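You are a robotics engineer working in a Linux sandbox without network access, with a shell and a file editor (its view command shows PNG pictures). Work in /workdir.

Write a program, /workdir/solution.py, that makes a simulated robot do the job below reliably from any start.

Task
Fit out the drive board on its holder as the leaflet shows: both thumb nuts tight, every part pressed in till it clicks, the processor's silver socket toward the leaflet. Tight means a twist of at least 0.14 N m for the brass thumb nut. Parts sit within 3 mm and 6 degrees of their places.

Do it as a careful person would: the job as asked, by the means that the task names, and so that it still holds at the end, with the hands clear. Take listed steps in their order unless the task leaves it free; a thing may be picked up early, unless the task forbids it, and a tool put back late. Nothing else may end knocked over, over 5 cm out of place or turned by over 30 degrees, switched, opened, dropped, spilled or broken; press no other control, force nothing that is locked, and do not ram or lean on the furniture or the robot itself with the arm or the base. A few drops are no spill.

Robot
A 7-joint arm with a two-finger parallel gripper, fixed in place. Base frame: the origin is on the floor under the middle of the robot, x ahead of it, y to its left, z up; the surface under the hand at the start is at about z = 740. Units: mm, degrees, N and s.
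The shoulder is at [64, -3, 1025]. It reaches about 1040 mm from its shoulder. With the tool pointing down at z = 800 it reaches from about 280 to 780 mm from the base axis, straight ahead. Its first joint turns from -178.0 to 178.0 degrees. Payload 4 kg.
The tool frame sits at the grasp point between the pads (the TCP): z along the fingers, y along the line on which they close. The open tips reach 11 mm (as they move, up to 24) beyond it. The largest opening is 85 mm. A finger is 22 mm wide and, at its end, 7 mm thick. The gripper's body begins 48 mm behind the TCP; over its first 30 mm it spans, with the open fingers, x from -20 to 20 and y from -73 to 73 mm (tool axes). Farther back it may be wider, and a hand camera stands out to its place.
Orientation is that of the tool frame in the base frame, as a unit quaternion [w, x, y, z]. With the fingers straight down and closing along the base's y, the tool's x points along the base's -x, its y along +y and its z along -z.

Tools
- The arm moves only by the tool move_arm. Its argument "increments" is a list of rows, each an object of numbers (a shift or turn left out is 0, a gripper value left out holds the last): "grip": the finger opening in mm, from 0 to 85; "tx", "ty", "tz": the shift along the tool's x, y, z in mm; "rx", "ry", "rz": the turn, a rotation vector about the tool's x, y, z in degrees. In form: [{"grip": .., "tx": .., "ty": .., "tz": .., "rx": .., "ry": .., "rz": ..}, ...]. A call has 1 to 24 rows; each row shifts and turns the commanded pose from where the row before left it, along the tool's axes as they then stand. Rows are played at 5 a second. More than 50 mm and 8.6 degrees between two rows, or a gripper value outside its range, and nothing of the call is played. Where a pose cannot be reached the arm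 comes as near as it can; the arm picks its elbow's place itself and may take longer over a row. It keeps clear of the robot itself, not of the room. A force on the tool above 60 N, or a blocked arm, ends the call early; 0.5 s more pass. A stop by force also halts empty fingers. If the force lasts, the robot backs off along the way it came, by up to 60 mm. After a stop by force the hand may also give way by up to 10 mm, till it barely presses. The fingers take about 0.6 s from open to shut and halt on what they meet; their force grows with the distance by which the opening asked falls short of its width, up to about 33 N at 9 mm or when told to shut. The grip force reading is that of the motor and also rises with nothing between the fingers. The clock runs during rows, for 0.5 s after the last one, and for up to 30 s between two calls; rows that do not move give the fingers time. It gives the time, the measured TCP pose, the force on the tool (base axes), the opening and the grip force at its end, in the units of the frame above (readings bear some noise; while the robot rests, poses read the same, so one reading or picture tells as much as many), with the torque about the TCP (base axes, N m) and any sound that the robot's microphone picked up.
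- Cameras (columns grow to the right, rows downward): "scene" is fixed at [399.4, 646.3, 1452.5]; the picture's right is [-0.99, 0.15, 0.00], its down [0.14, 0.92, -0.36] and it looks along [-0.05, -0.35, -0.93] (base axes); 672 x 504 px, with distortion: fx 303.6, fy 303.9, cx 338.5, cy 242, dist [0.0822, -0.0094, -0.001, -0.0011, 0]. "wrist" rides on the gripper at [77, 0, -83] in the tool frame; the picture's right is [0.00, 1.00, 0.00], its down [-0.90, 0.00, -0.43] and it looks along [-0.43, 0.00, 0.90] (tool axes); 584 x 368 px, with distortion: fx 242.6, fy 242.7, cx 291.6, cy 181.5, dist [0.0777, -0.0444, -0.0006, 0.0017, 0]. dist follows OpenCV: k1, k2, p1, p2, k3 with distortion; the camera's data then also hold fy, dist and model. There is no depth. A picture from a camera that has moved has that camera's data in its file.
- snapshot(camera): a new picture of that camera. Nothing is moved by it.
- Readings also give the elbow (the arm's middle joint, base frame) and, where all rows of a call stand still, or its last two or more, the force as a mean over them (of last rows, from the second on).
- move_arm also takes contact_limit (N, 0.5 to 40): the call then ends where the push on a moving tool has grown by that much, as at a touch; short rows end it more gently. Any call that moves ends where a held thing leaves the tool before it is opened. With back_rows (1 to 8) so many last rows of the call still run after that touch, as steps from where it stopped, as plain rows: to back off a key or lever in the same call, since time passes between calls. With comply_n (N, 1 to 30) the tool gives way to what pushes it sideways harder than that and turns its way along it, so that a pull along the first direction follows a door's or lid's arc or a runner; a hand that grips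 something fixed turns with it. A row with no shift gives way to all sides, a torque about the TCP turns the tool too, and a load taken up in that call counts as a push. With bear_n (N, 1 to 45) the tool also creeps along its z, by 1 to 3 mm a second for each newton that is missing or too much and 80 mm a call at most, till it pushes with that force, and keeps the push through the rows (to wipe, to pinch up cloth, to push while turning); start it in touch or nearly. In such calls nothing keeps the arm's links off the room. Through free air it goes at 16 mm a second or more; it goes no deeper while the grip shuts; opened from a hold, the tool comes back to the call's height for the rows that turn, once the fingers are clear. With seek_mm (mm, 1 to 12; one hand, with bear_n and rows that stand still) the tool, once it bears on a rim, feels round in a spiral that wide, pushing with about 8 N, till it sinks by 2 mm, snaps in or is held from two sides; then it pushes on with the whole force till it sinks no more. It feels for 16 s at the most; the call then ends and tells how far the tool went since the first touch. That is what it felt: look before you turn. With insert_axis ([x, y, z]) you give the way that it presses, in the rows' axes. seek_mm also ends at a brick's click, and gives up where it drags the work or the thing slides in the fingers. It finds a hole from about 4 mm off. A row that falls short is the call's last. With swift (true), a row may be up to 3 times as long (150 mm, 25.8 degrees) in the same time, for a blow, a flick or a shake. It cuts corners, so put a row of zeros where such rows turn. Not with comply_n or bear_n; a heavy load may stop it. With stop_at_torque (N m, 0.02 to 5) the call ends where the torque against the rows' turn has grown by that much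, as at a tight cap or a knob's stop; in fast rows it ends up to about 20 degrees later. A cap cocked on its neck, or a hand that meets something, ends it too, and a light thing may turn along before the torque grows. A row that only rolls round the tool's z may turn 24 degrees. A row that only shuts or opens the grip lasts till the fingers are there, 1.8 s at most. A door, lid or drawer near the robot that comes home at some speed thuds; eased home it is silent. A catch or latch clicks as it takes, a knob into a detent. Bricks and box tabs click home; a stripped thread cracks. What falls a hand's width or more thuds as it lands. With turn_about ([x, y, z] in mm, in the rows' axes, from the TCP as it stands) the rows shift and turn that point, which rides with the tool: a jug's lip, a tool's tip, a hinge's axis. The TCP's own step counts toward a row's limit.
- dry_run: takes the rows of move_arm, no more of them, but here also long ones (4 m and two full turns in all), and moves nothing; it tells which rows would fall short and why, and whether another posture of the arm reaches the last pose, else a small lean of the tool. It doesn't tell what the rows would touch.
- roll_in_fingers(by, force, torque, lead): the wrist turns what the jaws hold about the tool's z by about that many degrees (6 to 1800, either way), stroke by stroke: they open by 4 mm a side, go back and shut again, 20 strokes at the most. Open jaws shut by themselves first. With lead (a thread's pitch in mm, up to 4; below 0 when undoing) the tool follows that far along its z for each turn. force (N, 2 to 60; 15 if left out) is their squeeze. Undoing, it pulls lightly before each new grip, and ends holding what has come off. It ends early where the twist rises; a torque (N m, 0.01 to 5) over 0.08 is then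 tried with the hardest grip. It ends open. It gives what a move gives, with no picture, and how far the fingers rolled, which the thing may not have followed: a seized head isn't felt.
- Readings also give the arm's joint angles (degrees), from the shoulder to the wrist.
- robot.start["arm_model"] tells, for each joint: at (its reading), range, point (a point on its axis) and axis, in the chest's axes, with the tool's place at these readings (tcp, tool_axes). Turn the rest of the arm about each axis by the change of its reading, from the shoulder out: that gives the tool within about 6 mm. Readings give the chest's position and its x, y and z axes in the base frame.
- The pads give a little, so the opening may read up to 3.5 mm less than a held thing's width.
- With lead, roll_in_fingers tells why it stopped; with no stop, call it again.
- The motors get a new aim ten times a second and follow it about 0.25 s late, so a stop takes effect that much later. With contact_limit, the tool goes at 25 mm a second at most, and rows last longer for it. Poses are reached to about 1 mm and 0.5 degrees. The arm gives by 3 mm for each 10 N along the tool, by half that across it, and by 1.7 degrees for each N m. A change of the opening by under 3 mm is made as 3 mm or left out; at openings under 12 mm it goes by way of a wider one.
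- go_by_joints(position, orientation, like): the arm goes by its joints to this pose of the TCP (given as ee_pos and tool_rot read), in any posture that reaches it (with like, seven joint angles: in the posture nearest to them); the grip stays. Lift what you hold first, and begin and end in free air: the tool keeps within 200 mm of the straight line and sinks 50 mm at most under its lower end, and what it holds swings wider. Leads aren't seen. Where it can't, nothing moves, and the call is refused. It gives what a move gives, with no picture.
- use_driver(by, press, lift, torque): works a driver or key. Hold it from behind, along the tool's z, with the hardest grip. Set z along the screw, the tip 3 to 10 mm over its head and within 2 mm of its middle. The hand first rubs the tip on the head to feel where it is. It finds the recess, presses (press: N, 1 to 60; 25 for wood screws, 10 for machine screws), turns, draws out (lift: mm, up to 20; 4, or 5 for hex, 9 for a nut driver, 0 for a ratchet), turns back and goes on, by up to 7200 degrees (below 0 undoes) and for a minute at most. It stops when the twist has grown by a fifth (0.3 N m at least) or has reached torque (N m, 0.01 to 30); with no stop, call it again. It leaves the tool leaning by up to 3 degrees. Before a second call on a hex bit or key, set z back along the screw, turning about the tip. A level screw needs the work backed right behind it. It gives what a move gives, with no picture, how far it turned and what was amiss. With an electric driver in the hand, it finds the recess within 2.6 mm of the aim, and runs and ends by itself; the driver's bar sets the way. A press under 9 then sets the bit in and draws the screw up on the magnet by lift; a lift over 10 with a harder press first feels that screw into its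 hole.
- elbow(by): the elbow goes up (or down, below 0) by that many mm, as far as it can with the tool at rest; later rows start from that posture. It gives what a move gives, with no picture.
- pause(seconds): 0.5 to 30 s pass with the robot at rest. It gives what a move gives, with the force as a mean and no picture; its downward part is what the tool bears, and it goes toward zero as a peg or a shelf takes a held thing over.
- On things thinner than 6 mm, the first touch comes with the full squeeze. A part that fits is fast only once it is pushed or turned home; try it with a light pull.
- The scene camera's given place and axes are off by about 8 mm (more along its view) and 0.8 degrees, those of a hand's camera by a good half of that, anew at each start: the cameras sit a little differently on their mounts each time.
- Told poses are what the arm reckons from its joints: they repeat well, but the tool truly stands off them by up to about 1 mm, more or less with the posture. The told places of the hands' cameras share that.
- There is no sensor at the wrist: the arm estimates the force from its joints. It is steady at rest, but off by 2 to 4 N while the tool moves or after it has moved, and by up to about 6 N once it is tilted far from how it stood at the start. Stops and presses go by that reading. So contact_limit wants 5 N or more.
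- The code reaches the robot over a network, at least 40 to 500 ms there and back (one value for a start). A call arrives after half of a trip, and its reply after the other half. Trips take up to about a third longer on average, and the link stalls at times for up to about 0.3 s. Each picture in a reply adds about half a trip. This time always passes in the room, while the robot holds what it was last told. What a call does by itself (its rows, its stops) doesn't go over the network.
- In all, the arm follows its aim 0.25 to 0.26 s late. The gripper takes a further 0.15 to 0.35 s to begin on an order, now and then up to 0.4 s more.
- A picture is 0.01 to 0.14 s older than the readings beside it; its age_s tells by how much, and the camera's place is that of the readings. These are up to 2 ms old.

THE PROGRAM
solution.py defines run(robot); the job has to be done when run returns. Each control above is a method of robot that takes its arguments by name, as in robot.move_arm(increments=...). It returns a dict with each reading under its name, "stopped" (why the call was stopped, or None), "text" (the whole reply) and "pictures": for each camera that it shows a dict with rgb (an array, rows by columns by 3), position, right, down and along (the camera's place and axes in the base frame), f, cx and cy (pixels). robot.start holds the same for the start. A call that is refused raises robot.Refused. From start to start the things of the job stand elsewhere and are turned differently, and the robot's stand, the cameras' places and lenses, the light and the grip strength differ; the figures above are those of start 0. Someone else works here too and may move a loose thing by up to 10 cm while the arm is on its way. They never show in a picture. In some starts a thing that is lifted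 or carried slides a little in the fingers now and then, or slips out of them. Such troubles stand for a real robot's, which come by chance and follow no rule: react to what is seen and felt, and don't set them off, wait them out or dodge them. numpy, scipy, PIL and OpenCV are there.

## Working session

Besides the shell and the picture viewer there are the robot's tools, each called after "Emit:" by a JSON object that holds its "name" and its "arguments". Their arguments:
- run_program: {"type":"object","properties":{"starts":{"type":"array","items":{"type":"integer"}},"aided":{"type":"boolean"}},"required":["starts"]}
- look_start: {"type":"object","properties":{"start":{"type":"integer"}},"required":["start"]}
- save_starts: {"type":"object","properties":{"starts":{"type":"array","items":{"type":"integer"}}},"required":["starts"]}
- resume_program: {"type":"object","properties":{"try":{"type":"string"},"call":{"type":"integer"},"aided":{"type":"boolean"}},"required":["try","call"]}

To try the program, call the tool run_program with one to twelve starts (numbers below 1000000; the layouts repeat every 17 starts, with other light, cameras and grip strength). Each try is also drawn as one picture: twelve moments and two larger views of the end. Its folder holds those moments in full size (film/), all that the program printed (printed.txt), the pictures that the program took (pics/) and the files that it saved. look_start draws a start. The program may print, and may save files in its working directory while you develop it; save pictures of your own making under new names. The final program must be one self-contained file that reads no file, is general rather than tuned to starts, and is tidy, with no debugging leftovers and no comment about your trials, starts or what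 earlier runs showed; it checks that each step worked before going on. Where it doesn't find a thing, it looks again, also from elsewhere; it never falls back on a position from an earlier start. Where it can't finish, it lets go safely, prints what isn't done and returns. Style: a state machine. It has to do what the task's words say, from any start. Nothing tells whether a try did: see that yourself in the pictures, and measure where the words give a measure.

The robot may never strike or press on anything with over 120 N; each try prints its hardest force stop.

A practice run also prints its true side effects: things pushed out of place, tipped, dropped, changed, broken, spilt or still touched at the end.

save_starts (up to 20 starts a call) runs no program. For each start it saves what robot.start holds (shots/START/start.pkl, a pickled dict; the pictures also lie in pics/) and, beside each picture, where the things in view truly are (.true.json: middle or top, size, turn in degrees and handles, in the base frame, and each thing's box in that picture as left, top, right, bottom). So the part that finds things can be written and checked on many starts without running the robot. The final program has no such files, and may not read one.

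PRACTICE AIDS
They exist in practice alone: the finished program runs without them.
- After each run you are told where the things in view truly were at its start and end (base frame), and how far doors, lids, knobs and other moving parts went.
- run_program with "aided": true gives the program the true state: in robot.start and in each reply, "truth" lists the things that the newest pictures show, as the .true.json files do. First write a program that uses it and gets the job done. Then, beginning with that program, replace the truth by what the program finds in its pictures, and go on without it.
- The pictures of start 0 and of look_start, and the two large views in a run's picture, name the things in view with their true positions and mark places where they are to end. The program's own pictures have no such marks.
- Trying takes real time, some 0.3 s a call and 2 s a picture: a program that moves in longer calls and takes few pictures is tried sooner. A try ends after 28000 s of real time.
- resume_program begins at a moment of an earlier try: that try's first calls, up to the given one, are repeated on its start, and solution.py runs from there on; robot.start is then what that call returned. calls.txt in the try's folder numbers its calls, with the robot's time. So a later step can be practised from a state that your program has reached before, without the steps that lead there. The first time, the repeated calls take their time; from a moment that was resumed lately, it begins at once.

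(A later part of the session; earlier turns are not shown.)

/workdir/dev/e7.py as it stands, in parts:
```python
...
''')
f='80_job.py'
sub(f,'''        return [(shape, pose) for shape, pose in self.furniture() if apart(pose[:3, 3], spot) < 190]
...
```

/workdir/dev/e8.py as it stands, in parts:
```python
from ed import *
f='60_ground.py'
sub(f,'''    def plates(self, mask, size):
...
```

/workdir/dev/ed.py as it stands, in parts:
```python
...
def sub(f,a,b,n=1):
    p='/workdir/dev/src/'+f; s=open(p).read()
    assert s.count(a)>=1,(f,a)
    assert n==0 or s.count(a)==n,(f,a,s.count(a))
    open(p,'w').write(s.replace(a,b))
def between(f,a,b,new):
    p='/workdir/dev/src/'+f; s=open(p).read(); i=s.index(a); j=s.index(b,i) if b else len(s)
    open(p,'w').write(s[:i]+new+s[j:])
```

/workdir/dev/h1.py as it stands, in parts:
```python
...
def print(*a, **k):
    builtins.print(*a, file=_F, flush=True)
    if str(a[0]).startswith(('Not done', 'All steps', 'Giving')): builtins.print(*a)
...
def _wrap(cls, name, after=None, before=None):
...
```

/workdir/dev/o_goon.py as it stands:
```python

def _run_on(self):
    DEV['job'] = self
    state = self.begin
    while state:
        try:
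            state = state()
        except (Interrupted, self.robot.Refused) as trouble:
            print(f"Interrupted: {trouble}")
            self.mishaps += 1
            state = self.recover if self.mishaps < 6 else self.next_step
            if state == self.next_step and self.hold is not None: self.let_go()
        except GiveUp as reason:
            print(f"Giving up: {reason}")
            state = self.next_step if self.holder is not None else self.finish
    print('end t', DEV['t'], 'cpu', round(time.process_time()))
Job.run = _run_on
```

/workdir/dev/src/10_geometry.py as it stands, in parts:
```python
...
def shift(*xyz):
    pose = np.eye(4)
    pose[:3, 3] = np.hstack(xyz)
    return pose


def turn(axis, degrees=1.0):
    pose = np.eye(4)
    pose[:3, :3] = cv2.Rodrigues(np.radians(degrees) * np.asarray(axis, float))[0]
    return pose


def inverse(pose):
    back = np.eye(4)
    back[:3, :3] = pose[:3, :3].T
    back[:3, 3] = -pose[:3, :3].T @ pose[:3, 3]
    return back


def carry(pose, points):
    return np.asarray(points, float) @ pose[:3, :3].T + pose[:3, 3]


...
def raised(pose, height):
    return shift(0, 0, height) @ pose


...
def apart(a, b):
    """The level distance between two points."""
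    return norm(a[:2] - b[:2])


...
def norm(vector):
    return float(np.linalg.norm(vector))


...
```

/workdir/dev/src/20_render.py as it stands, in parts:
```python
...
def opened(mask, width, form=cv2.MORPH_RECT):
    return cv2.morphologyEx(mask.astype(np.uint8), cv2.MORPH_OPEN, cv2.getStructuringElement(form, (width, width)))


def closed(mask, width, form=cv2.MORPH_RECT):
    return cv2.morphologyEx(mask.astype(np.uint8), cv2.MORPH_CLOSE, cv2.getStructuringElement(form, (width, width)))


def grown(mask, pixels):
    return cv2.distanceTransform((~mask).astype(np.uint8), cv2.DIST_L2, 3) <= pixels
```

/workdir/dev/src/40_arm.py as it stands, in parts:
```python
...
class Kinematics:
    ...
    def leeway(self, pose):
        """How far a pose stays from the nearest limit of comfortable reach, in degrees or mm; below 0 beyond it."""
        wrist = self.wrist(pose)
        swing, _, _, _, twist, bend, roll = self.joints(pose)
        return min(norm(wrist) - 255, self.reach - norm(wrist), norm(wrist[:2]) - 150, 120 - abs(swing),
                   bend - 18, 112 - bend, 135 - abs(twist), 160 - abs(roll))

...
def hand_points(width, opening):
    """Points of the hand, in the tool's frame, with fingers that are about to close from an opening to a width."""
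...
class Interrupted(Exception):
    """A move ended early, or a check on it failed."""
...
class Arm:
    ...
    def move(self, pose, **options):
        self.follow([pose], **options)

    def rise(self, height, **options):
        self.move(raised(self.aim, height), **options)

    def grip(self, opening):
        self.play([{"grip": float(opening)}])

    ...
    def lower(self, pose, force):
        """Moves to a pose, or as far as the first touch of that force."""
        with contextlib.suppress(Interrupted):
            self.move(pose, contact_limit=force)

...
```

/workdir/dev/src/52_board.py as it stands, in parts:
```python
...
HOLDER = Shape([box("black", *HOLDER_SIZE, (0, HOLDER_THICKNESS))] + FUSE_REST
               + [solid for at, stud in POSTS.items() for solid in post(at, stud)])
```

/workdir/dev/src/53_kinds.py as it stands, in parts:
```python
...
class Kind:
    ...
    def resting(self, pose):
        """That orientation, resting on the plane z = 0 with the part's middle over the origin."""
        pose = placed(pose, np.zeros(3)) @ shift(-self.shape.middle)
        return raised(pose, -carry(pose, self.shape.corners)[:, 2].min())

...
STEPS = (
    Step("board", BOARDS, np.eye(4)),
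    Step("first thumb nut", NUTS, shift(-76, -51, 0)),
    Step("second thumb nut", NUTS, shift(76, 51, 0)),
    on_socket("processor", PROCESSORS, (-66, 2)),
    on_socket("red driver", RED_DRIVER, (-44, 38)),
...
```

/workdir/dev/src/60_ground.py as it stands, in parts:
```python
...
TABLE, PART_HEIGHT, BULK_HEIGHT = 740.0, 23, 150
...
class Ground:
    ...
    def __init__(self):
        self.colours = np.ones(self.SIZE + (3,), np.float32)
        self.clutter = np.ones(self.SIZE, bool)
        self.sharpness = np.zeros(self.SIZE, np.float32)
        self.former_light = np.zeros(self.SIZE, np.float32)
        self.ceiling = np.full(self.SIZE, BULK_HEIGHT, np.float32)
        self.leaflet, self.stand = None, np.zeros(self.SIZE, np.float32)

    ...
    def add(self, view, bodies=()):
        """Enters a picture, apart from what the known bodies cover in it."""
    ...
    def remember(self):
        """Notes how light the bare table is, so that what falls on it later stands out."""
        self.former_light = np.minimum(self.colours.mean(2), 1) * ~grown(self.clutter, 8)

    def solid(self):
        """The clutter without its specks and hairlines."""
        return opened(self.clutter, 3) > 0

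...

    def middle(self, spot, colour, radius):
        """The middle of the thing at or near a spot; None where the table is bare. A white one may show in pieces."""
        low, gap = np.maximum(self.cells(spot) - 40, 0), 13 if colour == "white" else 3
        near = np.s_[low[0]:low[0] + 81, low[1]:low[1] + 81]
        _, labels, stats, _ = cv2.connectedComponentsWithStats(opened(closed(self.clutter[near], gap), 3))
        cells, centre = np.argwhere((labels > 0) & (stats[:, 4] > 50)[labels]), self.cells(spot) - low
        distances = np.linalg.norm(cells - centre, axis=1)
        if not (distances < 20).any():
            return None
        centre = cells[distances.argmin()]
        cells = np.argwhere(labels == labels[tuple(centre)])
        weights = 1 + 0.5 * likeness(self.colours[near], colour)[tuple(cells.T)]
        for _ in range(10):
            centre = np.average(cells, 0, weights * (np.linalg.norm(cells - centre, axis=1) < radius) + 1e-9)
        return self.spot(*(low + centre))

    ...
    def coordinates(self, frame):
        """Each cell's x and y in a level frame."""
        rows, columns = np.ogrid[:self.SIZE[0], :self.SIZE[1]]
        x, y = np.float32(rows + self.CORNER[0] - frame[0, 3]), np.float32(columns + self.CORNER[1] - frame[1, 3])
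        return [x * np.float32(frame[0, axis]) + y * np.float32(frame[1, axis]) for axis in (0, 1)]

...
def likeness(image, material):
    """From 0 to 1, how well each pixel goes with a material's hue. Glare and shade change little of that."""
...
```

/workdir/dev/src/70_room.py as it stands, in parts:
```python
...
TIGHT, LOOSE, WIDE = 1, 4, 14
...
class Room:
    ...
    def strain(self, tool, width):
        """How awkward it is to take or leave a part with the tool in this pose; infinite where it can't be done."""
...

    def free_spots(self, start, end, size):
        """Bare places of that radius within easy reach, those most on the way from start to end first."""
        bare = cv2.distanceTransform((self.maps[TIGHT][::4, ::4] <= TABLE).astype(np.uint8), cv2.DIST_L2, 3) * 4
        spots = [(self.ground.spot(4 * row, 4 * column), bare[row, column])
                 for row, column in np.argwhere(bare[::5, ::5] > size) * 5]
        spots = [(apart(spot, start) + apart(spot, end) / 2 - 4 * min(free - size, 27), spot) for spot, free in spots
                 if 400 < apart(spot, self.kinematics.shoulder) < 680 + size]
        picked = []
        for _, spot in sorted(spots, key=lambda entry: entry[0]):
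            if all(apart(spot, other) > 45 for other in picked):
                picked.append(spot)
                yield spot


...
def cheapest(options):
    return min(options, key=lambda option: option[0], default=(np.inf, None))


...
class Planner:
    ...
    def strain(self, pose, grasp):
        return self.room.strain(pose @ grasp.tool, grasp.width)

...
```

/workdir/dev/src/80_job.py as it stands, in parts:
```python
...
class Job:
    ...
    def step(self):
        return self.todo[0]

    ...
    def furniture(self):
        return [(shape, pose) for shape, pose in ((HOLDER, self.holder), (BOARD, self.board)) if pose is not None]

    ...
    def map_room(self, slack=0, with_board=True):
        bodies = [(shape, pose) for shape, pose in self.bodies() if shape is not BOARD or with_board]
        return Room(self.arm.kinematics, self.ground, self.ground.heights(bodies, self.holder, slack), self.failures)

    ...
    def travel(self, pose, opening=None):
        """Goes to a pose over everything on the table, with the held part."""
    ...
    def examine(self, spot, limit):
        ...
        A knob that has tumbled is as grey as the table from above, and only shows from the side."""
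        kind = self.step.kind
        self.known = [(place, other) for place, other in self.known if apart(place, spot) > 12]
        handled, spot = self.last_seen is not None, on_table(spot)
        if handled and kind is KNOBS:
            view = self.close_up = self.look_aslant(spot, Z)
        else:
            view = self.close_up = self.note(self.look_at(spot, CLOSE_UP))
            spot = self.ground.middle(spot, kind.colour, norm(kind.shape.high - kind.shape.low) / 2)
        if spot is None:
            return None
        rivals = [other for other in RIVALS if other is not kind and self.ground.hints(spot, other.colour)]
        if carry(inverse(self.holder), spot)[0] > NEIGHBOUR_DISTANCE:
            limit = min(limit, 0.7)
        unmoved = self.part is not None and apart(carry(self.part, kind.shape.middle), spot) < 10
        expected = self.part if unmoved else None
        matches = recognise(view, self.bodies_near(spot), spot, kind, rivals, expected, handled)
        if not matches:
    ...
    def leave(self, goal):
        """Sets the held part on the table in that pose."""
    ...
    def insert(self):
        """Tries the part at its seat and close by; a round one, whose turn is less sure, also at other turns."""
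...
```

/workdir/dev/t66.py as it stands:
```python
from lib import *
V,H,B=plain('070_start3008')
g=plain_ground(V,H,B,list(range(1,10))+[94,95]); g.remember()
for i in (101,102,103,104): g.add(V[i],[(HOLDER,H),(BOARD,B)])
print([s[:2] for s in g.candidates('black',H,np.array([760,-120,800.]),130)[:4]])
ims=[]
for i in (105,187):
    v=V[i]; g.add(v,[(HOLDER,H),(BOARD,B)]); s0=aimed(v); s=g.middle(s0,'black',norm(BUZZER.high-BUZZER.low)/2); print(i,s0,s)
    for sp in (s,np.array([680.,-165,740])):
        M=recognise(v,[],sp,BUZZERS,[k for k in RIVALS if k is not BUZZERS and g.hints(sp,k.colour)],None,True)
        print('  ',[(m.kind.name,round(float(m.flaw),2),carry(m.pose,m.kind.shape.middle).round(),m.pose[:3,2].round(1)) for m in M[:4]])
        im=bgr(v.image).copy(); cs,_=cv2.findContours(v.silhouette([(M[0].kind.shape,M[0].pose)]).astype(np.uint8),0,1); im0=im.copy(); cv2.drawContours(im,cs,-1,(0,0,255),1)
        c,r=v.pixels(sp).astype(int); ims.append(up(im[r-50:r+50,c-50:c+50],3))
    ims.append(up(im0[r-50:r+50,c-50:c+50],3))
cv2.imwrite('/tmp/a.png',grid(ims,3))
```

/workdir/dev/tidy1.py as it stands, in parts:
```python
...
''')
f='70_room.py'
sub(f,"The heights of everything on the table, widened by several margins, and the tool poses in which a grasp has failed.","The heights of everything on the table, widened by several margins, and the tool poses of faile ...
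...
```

```bash
cd /workdir/dev; cat > /tmp/e.py <<'EOF'
import sys; sys.path.insert(0,'/workdir/dev')
from ed import *
sub('60_ground.py','''        self.former_light = np.zeros(self.SIZE, np.float32)
''','''        self.former_light, self.former_clutter = np.zeros(self.SIZE, np.float32), np.zeros(self.SIZE, bool)
''')
sub('60_ground.py','''        """Notes how light the bare table is, so that what falls on it later stands out."""
''','''        """Notes what is on the table and how light the rest is, so that what falls on it later stands out."""
        self.former_clutter = grown(self.clutter, 2)
''')
sub('60_ground.py','''    def middle(self, spot, colour, radius):
        """The middle of the thing at or near a spot; None where the table is bare. A white one may show in pieces."""
''','''    def middle(self, spot, colour, radius, is_new):
        """The middle of the thing at or near a spot; None where the table is bare.

        A white thing may show in pieces, and a new one may touch something that was there before."""
''')
sub('60_ground.py','''        weights = 1 + 0.5 * likeness(self.colours[near], colour)[tuple(cells.T)]
''','''        weights = (1 + 0.5 * likeness(self.colours[near], colour)) * (1 - 0.85 * is_new * self.former_clutter[near])
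        weights = weights[tuple(cells.T)]
''')
sub('80_job.py','norm(kind.shape.high - kind.shape.low) / 2)\n        if spot','norm(kind.shape.high - kind.shape.low) / 2, handled)\n        if spot')
between('70_room.py','    def free_spots','        picked = []','''    def free_spots(self, start, end, size):
        """Bare places of that radius within easy reach; first those on the way and well away from tall things."""
        bare, aloof = [4 * cv2.distanceTransform(np.uint8(self.maps[TIGHT][::4, ::4] < TABLE + height), cv2.DIST_L2, 3)
                       for height in (1, BULK_HEIGHT)]
        merit = 4 * np.minimum(bare - size, 27) + 1.5 * np.minimum(aloof, 140)
        spots = [(self.ground.spot(4 * row, 4 * column), merit[row, column])
                 for row, column in np.argwhere(bare[::5, ::5] > size) * 5]
        spots = [(apart(spot, start) + apart(spot, end) / 2 - merit, spot) for spot, merit in spots
                 if 400 < apart(spot, self.kinematics.shoulder) < 680 + size]
''')
EOF
python3 /tmp/e.py; sed -i "s/BUZZER.low)\/2)/BUZZER.low)\/2,True)/" t66.py; OMP_NUM_THREADS=1 python3 t66.py | cut -c1-150
cat > o_edge.py <<'EOF'

def _mh(job, r):
    if job.holder is not None and r == job.find:
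        job.board = job.seat; job.done, job.todo = list(STEPS[:1]), [s for s in STEPS[1:] if s.name not in ('second thumb nut', 'second terminal block', 'purple driver')]
        job.room = job.map_room()
_wrap(Job, 'measure_holder', _mh)
Job.look_over_board = lambda job: []
Job.bodies = lambda job: job.furniture()[:1]
Job.furniture = lambda job: [(HOLDER, job.holder)] if job.holder is not None else []
_pick0 = Job.pick
def _pick_edge(job):
    r = _pick0(job)
    if job.hold is None: return r
    name = job.step.name; rng = DEV.setdefault('rng', np.random.default_rng(int(abs(job.holder[0, 3] * 1000))))
    shape = job.step.kind.shape
    if name in DEV.setdefault('dropped', set()):
        print('RETAKEN', name)
        spot = next(job.room.free_spots(job.holder[:3, 3] + 200 * Y, job.holder[:3, 3], 28)); part = job.move.part
        goals = [shift(spot) @ turn(Z, a) @ job.step.kind.resting(part) for a in range(0, 360, 12)]
        c, goal = cheapest((job.room.strain(g @ job.move.grasp.tool, job.move.grasp.width), g) for g in goals)
        job.leave(goal if c < np.inf else part)
        return job.next_step
    DEV['dropped'].add(name)
    g = job.ground; along, behind = g.coordinates(job.holder)
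    things = (opened(closed(g.solid(), 5), 15) > 0) & (along > 300) & (along < 400) & (behind > 0) & (behind < 150)
    d = cv2.distanceTransform(np.uint8(~things), cv2.DIST_L2, 3)
    cells = np.argwhere((d > 9) & (d < 15) & (along < 372) & (behind > 25) & ~grown(g.solid() & (along < 300), 20))
    best = None
    for _ in range(400):
        at = g.spot(*cells[rng.integers(len(cells))])
        pose = raised(shift(at) @ turn(Z, rng.uniform(0, 360)) @ job.step.kind.resting(job.move.part), 6) @ inverse(job.hold)
        pts = carry(pose, hand_points(round(job.arm.opening), round(job.arm.opening) + 9)); c = tuple(g.cells(pts).T)
        low = pts[:, 2] < TABLE + 32
        if min(job.arm.kinematics.leeway(raised(pose, h)) for h in (0, 190)) < 2 or (d[c][low] < 1).any(): continue
        if ((behind[c] < -10) & (pts[:, 2] < TABLE + 140)).any() or (TABLE + g.stand[c] + 10 > pts[:, 2])[g.stand[c] > 0].any(): continue
        best = pose; break
    if best is None:
        print('NOPLACE'); job.leave(job.move.part); return job.next_step
    job.travel(raised(best, 190)); job.arm.move(raised(best, 30)); job.arm.lower(best, 8)
    print('DROP', name, at[:2], round(job.arm.pose[2, 3] - best[2, 3]))
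    job.arm.grip(job.arm.opening + 7); job.arm.rise(60)
    job.hold = None; job.last_seen = at + rng.uniform(-40, 40, 3); job.arm.rise(130)
    raise Interrupted('dropped on purpose')
Job.pick = _pick_edge
EOF
./build.sh h1.py o_edge.py o_goon.py
```

```text
[array([668., -92.]), array([ 674., -164.]), array([811., -58.]), array([593., -26.])]
105 [ 674.69 -161.9   740.  ] [ 677.18 -166.24  740.  ]
   [('buzzer', 0.62, array([ 679., -166.,  748.]), array([-1. , -0.2,  0. ])), ('white driver', 0.78, array([ 679., -168.,  747.]), array([ 1. ,  0. ,
   [('buzzer', 0.54, array([ 679., -166.,  748.]), array([-1. , -0.2,  0. ])), ('white driver', 0.73, array([ 682., -167.,  747.]), array([ 1. ,  0.1,
187 [ 676.61 -164.08  740.  ] [ 677.06 -166.46  740.  ]
   [('buzzer', 0.59, array([ 679., -167.,  748.]), array([-1. , -0.2,  0. ])), ('white driver', 0.78, array([ 680., -169.,  747.]), array([ 1. ,  0. ,
   [('buzzer', 0.53, array([ 679., -167.,  748.]), array([-1. , -0.2,  0. ])), ('white driver', 0.74, array([ 681., -168.,  747.]), array([ 1. ,  0.1,
```

Emit:
{"name": "run_program", "arguments": {"starts": [2052,2055,2057,2060,2062,2064], "aided": true}}

```text
start 2052: the program ran to its end; ended at 1661 s after 739 calls; force stops 0; side effects: none; picture: runs/071_start2052/film.png
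truly, at the start (base frame, mm): green drive board middle [535.0, 454.0, 754.0], turned -149.0 degrees; brass thumb nut middle [728.0, 368.0, 747.0], turned -94.0 degrees; brass thumb nut middle [494.0, 270.0, 747.0], turned -54.0 degrees; blue processor module middle [443.0, 186.0, 747.0], turned 54.0 degrees; red motor driver middle [661.0, 7.0, 747.0], turned 168.0 degrees; purple motor driver middle [510.0, 146.0, 747.0], turned 139.0 degrees; white motor driver middle [719.0, 274.0, 747.0], turned 155.0 degrees; orange relay middle [543.0, 10.0, 748.0], turned 15.0 degrees; round buzzer middle [724.0, 225.0, 749.0], turned 37.0 degrees; yellow fuse middle [784.0, 302.0, 742.0], turned 147.0 degrees; green terminal block middle [632.0, 68.0, 746.0], turned -98.0 degrees; green terminal block middle [705.0, 70.0, 746.0], turned 176.0 degrees; grey speed knob middle [460.0, -29.0, 748.0], turned -110.0 degrees
truly, at the end (base frame, mm): green drive board middle [535.0, 454.0, 754.0], turned -149.0 degrees; brass thumb nut middle [663.0, 357.0, 747.0], turned -74.0 degrees; brass thumb nut middle [494.0, 270.0, 747.0], turned -54.0 degrees; blue processor module middle [690.0, 341.0, 747.0], turned -166.0 degrees; red motor driver middle [661.0, 359.0, 761.0], turned -97.0 degrees; purple motor driver middle [510.0, 146.0, 747.0], turned 139.0 degrees; white motor driver middle [621.0, 360.0, 750.0], turned 5.0 degrees; orange relay middle [464.0, 199.0, 751.0], turned -141.0 degrees; round buzzer middle [621.0, 360.0, 769.0], turned 37.0 degrees; yellow fuse middle [784.0, 302.0, 742.0], turned 146.0 degrees; green terminal block middle [632.0, 68.0, 746.0], turned -98.0 degrees; green terminal block middle [443.0, 253.0, 746.0], turned -147.0 degrees; grey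 speed knob middle [381.0, 229.0, 748.0], turned 177.0 degrees
truly, parts that move: flat brown box lid flap turns from 90 (shut) to 0 (open) degrees: 0 at the start, 0 to 0 on the way, 0 at the end
All steps are done.

start 2055: the program ran to its end; ended at 1457 s after 696 calls; force stops 0; side effects: none; picture: runs/071_start2055/film.png
truly, at the start (base frame, mm): green drive board middle [467.0, 613.0, 754.0], turned -109.0 degrees; brass thumb nut middle [684.0, 214.0, 747.0], turned -158.0 degrees; brass thumb nut middle [639.0, 564.0, 747.0], turned 31.0 degrees; blue processor module middle [517.0, 166.0, 747.0], turned -165.0 degrees; red motor driver middle [410.0, 266.0, 747.0], turned -126.0 degrees; purple motor driver middle [394.0, 180.0, 747.0], turned 164.0 degrees; white motor driver middle [666.0, 268.0, 747.0], turned -86.0 degrees; orange relay middle [413.0, 439.0, 748.0], turned -79.0 degrees; round buzzer middle [488.0, 234.0, 749.0], turned -58.0 degrees; yellow fuse middle [425.0, 328.0, 742.0], turned -179.0 degrees; green terminal block middle [417.0, 382.0, 746.0], turned -162.0 degrees; green terminal block middle [711.0, 150.0, 746.0], turned 94.0 degrees; grey speed knob middle [635.0, 190.0, 748.0], turned -160.0 degrees; small gripper middle [515.0, 45.0, 801.0], turned -90.0 degrees; wooden gripper stand middle [515.0, 45.0, 786.0], turned -90.0 degrees; wrist servo middle [504.0, -45.0, 772.0], turned -90.0 degrees
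truly, at the end (base frame, mm): green drive board middle [467.0, 613.0, 754.0], turned -109.0 degrees; brass thumb nut middle [463.0, 380.0, 747.0], turned 93.0 degrees; brass thumb nut middle [639.0, 564.0, 747.0], turned 31.0 degrees; blue processor module middle [436.0, 346.0, 747.0], turned -91.0 degrees; red motor driver middle [642.0, 59.0, 747.0], turned -175.0 degrees; purple motor driver middle [394.0, 180.0, 747.0], turned 164.0 degrees; white motor driver middle [342.0, 419.0, 750.0], turned -123.0 degrees; orange relay middle [442.0, 439.0, 748.0], turned -55.0 degrees; round buzzer middle [312.0, 597.0, 749.0], turned -108.0 degrees; yellow fuse middle [377.0, 333.0, 742.0], turned 159.0 degrees; green terminal block middle [417.0, 382.0, 746.0], turned -162.0 degrees; green terminal block middle [442.0, 279.0, 746.0], turned 130.0 degrees; grey speed knob middle [441.0, 280.0, 760.0], turned 121.0 degrees; small gripper middle [515.0, 45.0, 801.0], turned -90.0 degrees; wooden gripper stand middle [515.0, 45.0, 786.0], turned -90.0 degrees; grey fuse stand middle [690.0, 320.0, 744.0], turned -90.0 degrees
Giving up: the red driver is not to be seen
All steps are done.

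start 2057: the program ran to its end; ended at 1415 s after 638 calls; force stops 0; side effects: none; picture: runs/071_start2057/film.png
truly, at the start (base frame, mm): green drive board middle [566.0, 505.0, 754.0], turned -119.0 degrees; brass thumb nut middle [700.0, 375.0, 747.0], turned 135.0 degrees; brass thumb nut middle [422.0, 102.0, 747.0], turned -146.0 degrees; blue processor module middle [446.0, 322.0, 747.0], turned -7.0 degrees; red motor driver middle [600.0, -82.0, 747.0], turned 89.0 degrees; purple motor driver middle [343.0, 4.0, 747.0], turned 10.0 degrees; white motor driver middle [767.0, -50.0, 747.0], turned 148.0 degrees; orange relay middle [435.0, 178.0, 748.0], turned 92.0 degrees; round buzzer middle [645.0, 256.0, 749.0], turned 141.0 degrees; yellow fuse middle [604.0, 44.0, 742.0], turned 67.0 degrees; green terminal block middle [579.0, 333.0, 746.0], turned -114.0 degrees; green terminal block middle [521.0, 21.0, 746.0], turned 51.0 degrees; grey speed knob middle [639.0, -82.0, 748.0], turned 28.0 degrees
truly, at the end (base frame, mm): green drive board middle [495.0, 491.0, 754.0], turned -118.0 degrees; brass thumb nut middle [681.0, 321.0, 747.0], turned -63.0 degrees; brass thumb nut middle [422.0, 102.0, 747.0], turned -146.0 degrees; blue processor module middle [462.0, 321.0, 749.0], turned 40.0 degrees; red motor driver middle [461.0, 322.0, 765.0], turned 105.0 degrees; purple motor driver middle [343.0, 4.0, 747.0], turned 10.0 degrees; white motor driver middle [767.0, -50.0, 747.0], turned 148.0 degrees; orange relay middle [625.0, 422.0, 748.0], turned 2.0 degrees; round buzzer middle [692.0, 373.0, 749.0], turned -8.0 degrees; yellow fuse middle [641.0, 381.0, 742.0], turned 94.0 degrees; green terminal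 block middle [581.0, 357.0, 746.0], turned 173.0 degrees; green terminal block middle [521.0, 21.0, 746.0], turned 51.0 degrees; grey speed knob middle [582.0, 361.0, 760.0], turned 42.0 degrees; grey fuse stand middle [690.0, 120.0, 744.0], turned -90.0 degrees
truly, parts that move: flat brown box lid flap turns from 90 (shut) to 0 (open) degrees: 0 at the start, 0 to 0 on the way, 0 at the end
Giving up: the white driver is not to be seen
All steps are done.

start 2060: the program ran to its end; ended at 906 s after 371 calls; force stops 0; side effects: none; picture: runs/071_start2060/film.png
truly, at the start (base frame, mm): green drive board middle [738.0, 369.0, 754.0], turned 51.0 degrees; brass thumb nut middle [829.0, -63.0, 747.0], turned 134.0 degrees; brass thumb nut middle [510.0, 157.0, 747.0], turned -115.0 degrees; blue processor module middle [505.0, 22.0, 747.0], turned -99.0 degrees; red motor driver middle [760.0, -39.0, 747.0], turned 106.0 degrees; purple motor driver middle [756.0, 227.0, 747.0], turned 111.0 degrees; white motor driver middle [577.0, -73.0, 747.0], turned 154.0 degrees; orange relay middle [651.0, -112.0, 748.0], turned -95.0 degrees; round buzzer middle [540.0, 108.0, 749.0], turned 31.0 degrees; yellow fuse middle [771.0, 132.0, 742.0], turned 108.0 degrees; green terminal block middle [604.0, -159.0, 746.0], turned 103.0 degrees; green terminal block middle [519.0, -124.0, 746.0], turned 54.0 degrees; grey speed knob middle [465.0, -54.0, 748.0], turned 88.0 degrees; small gripper middle [615.0, -255.0, 801.0], turned -90.0 degrees; wooden gripper stand middle [615.0, -255.0, 786.0], turned -90.0 degrees; wrist servo middle [604.0, -345.0, 772.0], turned -90.0 degrees
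truly, at the end (base frame, mm): green drive board middle [738.0, 369.0, 754.0], turned 51.0 degrees; brass thumb nut middle [656.0, 133.0, 753.0], turned -118.0 degrees; brass thumb nut middle [561.0, 221.0, 747.0], turned -114.0 degrees; blue processor module middle [505.0, 25.0, 747.0], turned -98.0 degrees; red motor driver middle [560.0, 224.0, 761.0], turned 95.0 degrees; purple motor driver middle [756.0, 227.0, 747.0], turned 111.0 degrees; white motor driver middle [577.0, -73.0, 747.0], turned 154.0 degrees; orange relay middle [761.0, -221.0, 749.0], turned -142.0 degrees; round buzzer middle [540.0, 108.0, 749.0], turned 31.0 degrees; yellow fuse middle [771.0, 132.0, 742.0], turned 107.0 degrees; green terminal block middle [604.0, -159.0, 746.0], turned 103.0 degrees; green terminal block middle [519.0, -124.0, 746.0], turned 54.0 degrees; grey speed knob middle [464.0, -54.0, 748.0], turned 87.0 degrees
truly, parts that move: flat brown box lid flap turns from 90 (shut) to 0 (open) degrees: 0 at the start, 0 to 0 on the way, 0 at the end; flat brown box right lid wing turns from 90 (shut) to 0 (open) degrees: 0 at the start, 0 to 0 on the way, 0 at the end; flat brown box lid turns from 90 (shut) to 0 (open) degrees: 0 at the start, 0 to 0 on the way, 0 at the end
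All steps are done.

start 2062: the program ran to its end; ended at 2159 s after 912 calls; force stops 0; side effects: none; picture: runs/071_start2062/film.png
truly, at the start (base frame, mm): green drive board middle [752.0, 486.0, 754.0], turned 30.0 degrees; brass thumb nut middle [462.0, 184.0, 747.0], turned 46.0 degrees; brass thumb nut middle [550.0, 116.0, 747.0], turned -68.0 degrees; blue processor module middle [475.0, 128.0, 747.0], turned -20.0 degrees; red motor driver middle [720.0, 248.0, 747.0], turned 178.0 degrees; purple motor driver middle [646.0, 11.0, 747.0], turned 152.0 degrees; white motor driver middle [514.0, 379.0, 747.0], turned 166.0 degrees; orange relay middle [519.0, 243.0, 748.0], turned 46.0 degrees; round buzzer middle [524.0, 66.0, 749.0], turned 73.0 degrees; yellow fuse middle [744.0, -34.0, 742.0], turned -166.0 degrees; green terminal block middle [745.0, 111.0, 746.0], turned 100.0 degrees; green terminal block middle [595.0, 66.0, 746.0], turned 34.0 degrees; grey speed knob middle [684.0, 74.0, 748.0], turned -32.0 degrees
truly, at the end (base frame, mm): green drive board middle [752.0, 486.0, 754.0], turned 30.0 degrees; brass thumb nut middle [581.0, 401.0, 747.0], turned -142.0 degrees; brass thumb nut middle [550.0, 116.0, 747.0], turned -68.0 degrees; blue processor module middle [680.0, -84.0, 755.0], turned -86.0 degrees; red motor driver middle [521.0, 462.0, 747.0], turned 128.0 degrees; purple motor driver middle [646.0, 11.0, 747.0], turned 152.0 degrees; white motor driver middle [520.0, 380.0, 747.0], turned 80.0 degrees; orange relay middle [481.0, 321.0, 748.0], turned 95.0 degrees; round buzzer middle [734.0, -83.0, 748.0], turned 128.0 degrees; yellow fuse middle [480.0, 320.0, 758.0], turned 104.0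 degrees; green terminal block middle [720.0, 28.0, 746.0], turned 97.0 degrees; green terminal block middle [596.0, 66.0, 746.0], turned 33.0 degrees; grey speed knob middle [712.0, -73.0, 750.0], turned -53.0 degrees
Giving up: the processor is not to be seen
Giving up: the buzzer is not to be seen
All steps are done.

start 2064: the program ran to its end; ended at 1544 s after 708 calls; force stops 0; side effects: none; picture: runs/071_start2064/film.png
truly, at the start (base frame, mm): green drive board middle [530.0, 345.0, 754.0], turned -40.0 degrees; brass thumb nut middle [672.0, 322.0, 747.0], turned -98.0 degrees; brass thumb nut middle [648.0, -94.0, 747.0], turned -34.0 degrees; blue processor module middle [476.0, -54.0, 747.0], turned -1.0 degrees; red motor driver middle [526.0, -50.0, 747.0], turned -11.0 degrees; purple motor driver middle [410.0, 90.0, 747.0], turned 67.0 degrees; white motor driver middle [359.0, -96.0, 747.0], turned -120.0 degrees; orange relay middle [677.0, 82.0, 748.0], turned -124.0 degrees; round buzzer middle [562.0, -190.0, 749.0], turned -167.0 degrees; yellow fuse middle [603.0, -173.0, 742.0], turned -145.0 degrees; green terminal block middle [741.0, -88.0, 746.0], turned 56.0 degrees; green terminal block middle [367.0, -26.0, 746.0], turned 51.0 degrees; grey speed knob middle [418.0, 142.0, 748.0], turned 65.0 degrees
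truly, at the end (base frame, mm): green drive board middle [530.0, 345.0, 754.0], turned -40.0 degrees; brass thumb nut middle [672.0, 322.0, 747.0], turned -98.0 degrees; brass thumb nut middle [699.0, 181.0, 747.0], turned -39.0 degrees; blue processor module middle [639.0, -257.0, 747.0], turned 1.0 degrees; red motor driver middle [667.0, 236.0, 747.0], turned -104.0 degrees; purple motor driver middle [410.0, 90.0, 747.0], turned 67.0 degrees; white motor driver middle [643.0, 221.0, 751.0], turned 174.0 degrees; orange relay middle [440.0, 200.0, 748.0], turned 159.0 degrees; round buzzer middle [658.0, 266.0, 749.0], turned 158.0 degrees; green terminal block middle [439.0, 200.0, 767.0], turned -150.0 degrees; green terminal block middle [367.0, -26.0, 746.0], turned 51.0 degrees; grey speed knob middle [638.0, -214.0, 748.0], turned 127.0 degrees
truly, parts that move: flat brown box lid flap turns from 90 (shut) to 0 (open) degrees: 0 at the start, 0 to 0 on the way, 0 at the end; flat brown box right lid wing turns from 90 (shut) to 0 (open) degrees: 0 at the start, 0 to 0 on the way, 0 at the end; flat brown box lid turns from 90 (shut) to 0 (open) degrees: 0 at the start, 0 to 0 on the way, 0 at the end; flat brown box left lid wing turns from 90 (shut) to 0 (open) degrees: 0 at the start, 0 to 0 on the way, 0 at the end
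Giving up: the processor is not to be seen
Giving up: there is no way to take the knob
All steps are done.
```

```bash
cd /workdir/dev; ls; cat build.sh; wc -l src/*.py; ls ../runs | tail -20
```

```text
a.png
b.png
before_tidy.py
boardposes.pkl
build.sh
cal0.pkl
cal_0.pkl
cal_1.pkl
cal_10.pkl
cal_11.pkl
cal_12.pkl
cal_13.pkl
cal_14.pkl
cal_15.pkl
cal_16.pkl
cal_2.pkl
cal_3.pkl
cal_4.pkl
cal_5.pkl
cal_6.pkl
cal_7.pkl
cal_8.pkl
cal_9.pkl
crops.py
e1.py
e2.py
e3.py
e4.py
e5.py
e6.py
e7.py
e8.py
ed.py
explib.py
final_v1.py
final_v2.py
fl.py
g1.py
geo.py
h1.py
lg.sh
lg2.sh
lib.py
m0.png
m1.png
m2.png
mk_rec.log
mk_rec.py
mkres.py
mont.py
o1.txt
o2.txt
o_buz.py
o_drop.py
o_drop2.py
o_edge.py
o_exp.py
o_far.py
o_fastnut.py
o_goon.py
o_knob.py
o_nonuts.py
o_pick.py
o_put.py
o_res.py
o_short.py
o_x.py
p1.py
p2.py
p3.py
p4.py
pins.pkl
q1.py
q10.py
q11.py
q2.py
q3.py
q4.py
q5.py
q6.py
q7.py
q8.pkl
q8.py
q9.py
r0.pkl
r1.pkl
r9.pkl
rec.pkl
rec2.pkl
s0.log
s0.pkl
s1.log
s1.pkl
solution_039.py
src
src_old
src_old10
src_old2
src_old3
src_old4
src_old5
src_old6
src_old7
src_old8
src_old9
st.py
sum3.py
t1.py
t10.py
t11.py
t2.py
t20.py
t21.py
t22.py
t23.py
t3.py
t30.py
t31.py
t32.py
t33.py
t34.py
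t35.py
t36.py
t37.py
t38.py
t39.py
t4.py
t40.py
t41.py
t42.py
t43.py
t44.py
t45.py
t46.py
t47.py
t48.py
t49.py
t5.py
t50.py
t51.py
t52.py
t53.py
t54.py
t55.py
t56.py
t57.py
t58.py
t59.py
t6.py
t60.py
t61.py
t62.py
t63.py
t64.py
t65.py
t66.py
t67.py
t7.py
t8.py
t9.py
targets.pkl
tidy1.py
v1.py
v10.py
v2.py
v3.py
v4.py
v5.py
v6.py
v7.py
v8.py
v9.py
w1.py
w2.py
w3.py
w4.py
w5.py
w6.py
x0.py
x1.py
x2.py
x3.py
x4.py
x5.py
y1.py
y2.py
y3.py
#!/bin/bash
cd /workdir/dev; cat src/*.py "$@" > ../solution.py; python3 -m py_compile ../solution.py
   108 src/10_geometry.py
   171 src/20_render.py
   192 src/30_fit.py
   226 src/40_arm.py
    45 src/50_parts.py
    45 src/52_board.py
    96 src/53_kinds.py
    90 src/55_view.py
   221 src/60_ground.py
   127 src/65_locate.py
   146 src/66_recognise.py
    74 src/67_strays.py
   287 src/70_room.py
   669 src/80_job.py
  2497 total
068_start2049
069_start2049
070_start3001
070_start3002
070_start3003
070_start3004
070_start3005
070_start3006
070_start3007
070_start3008
070_start3009
070_start3010
070_start3011
070_start3012
071_start2052
071_start2055
071_start2057
071_start2060
071_start2062
071_start2064
```

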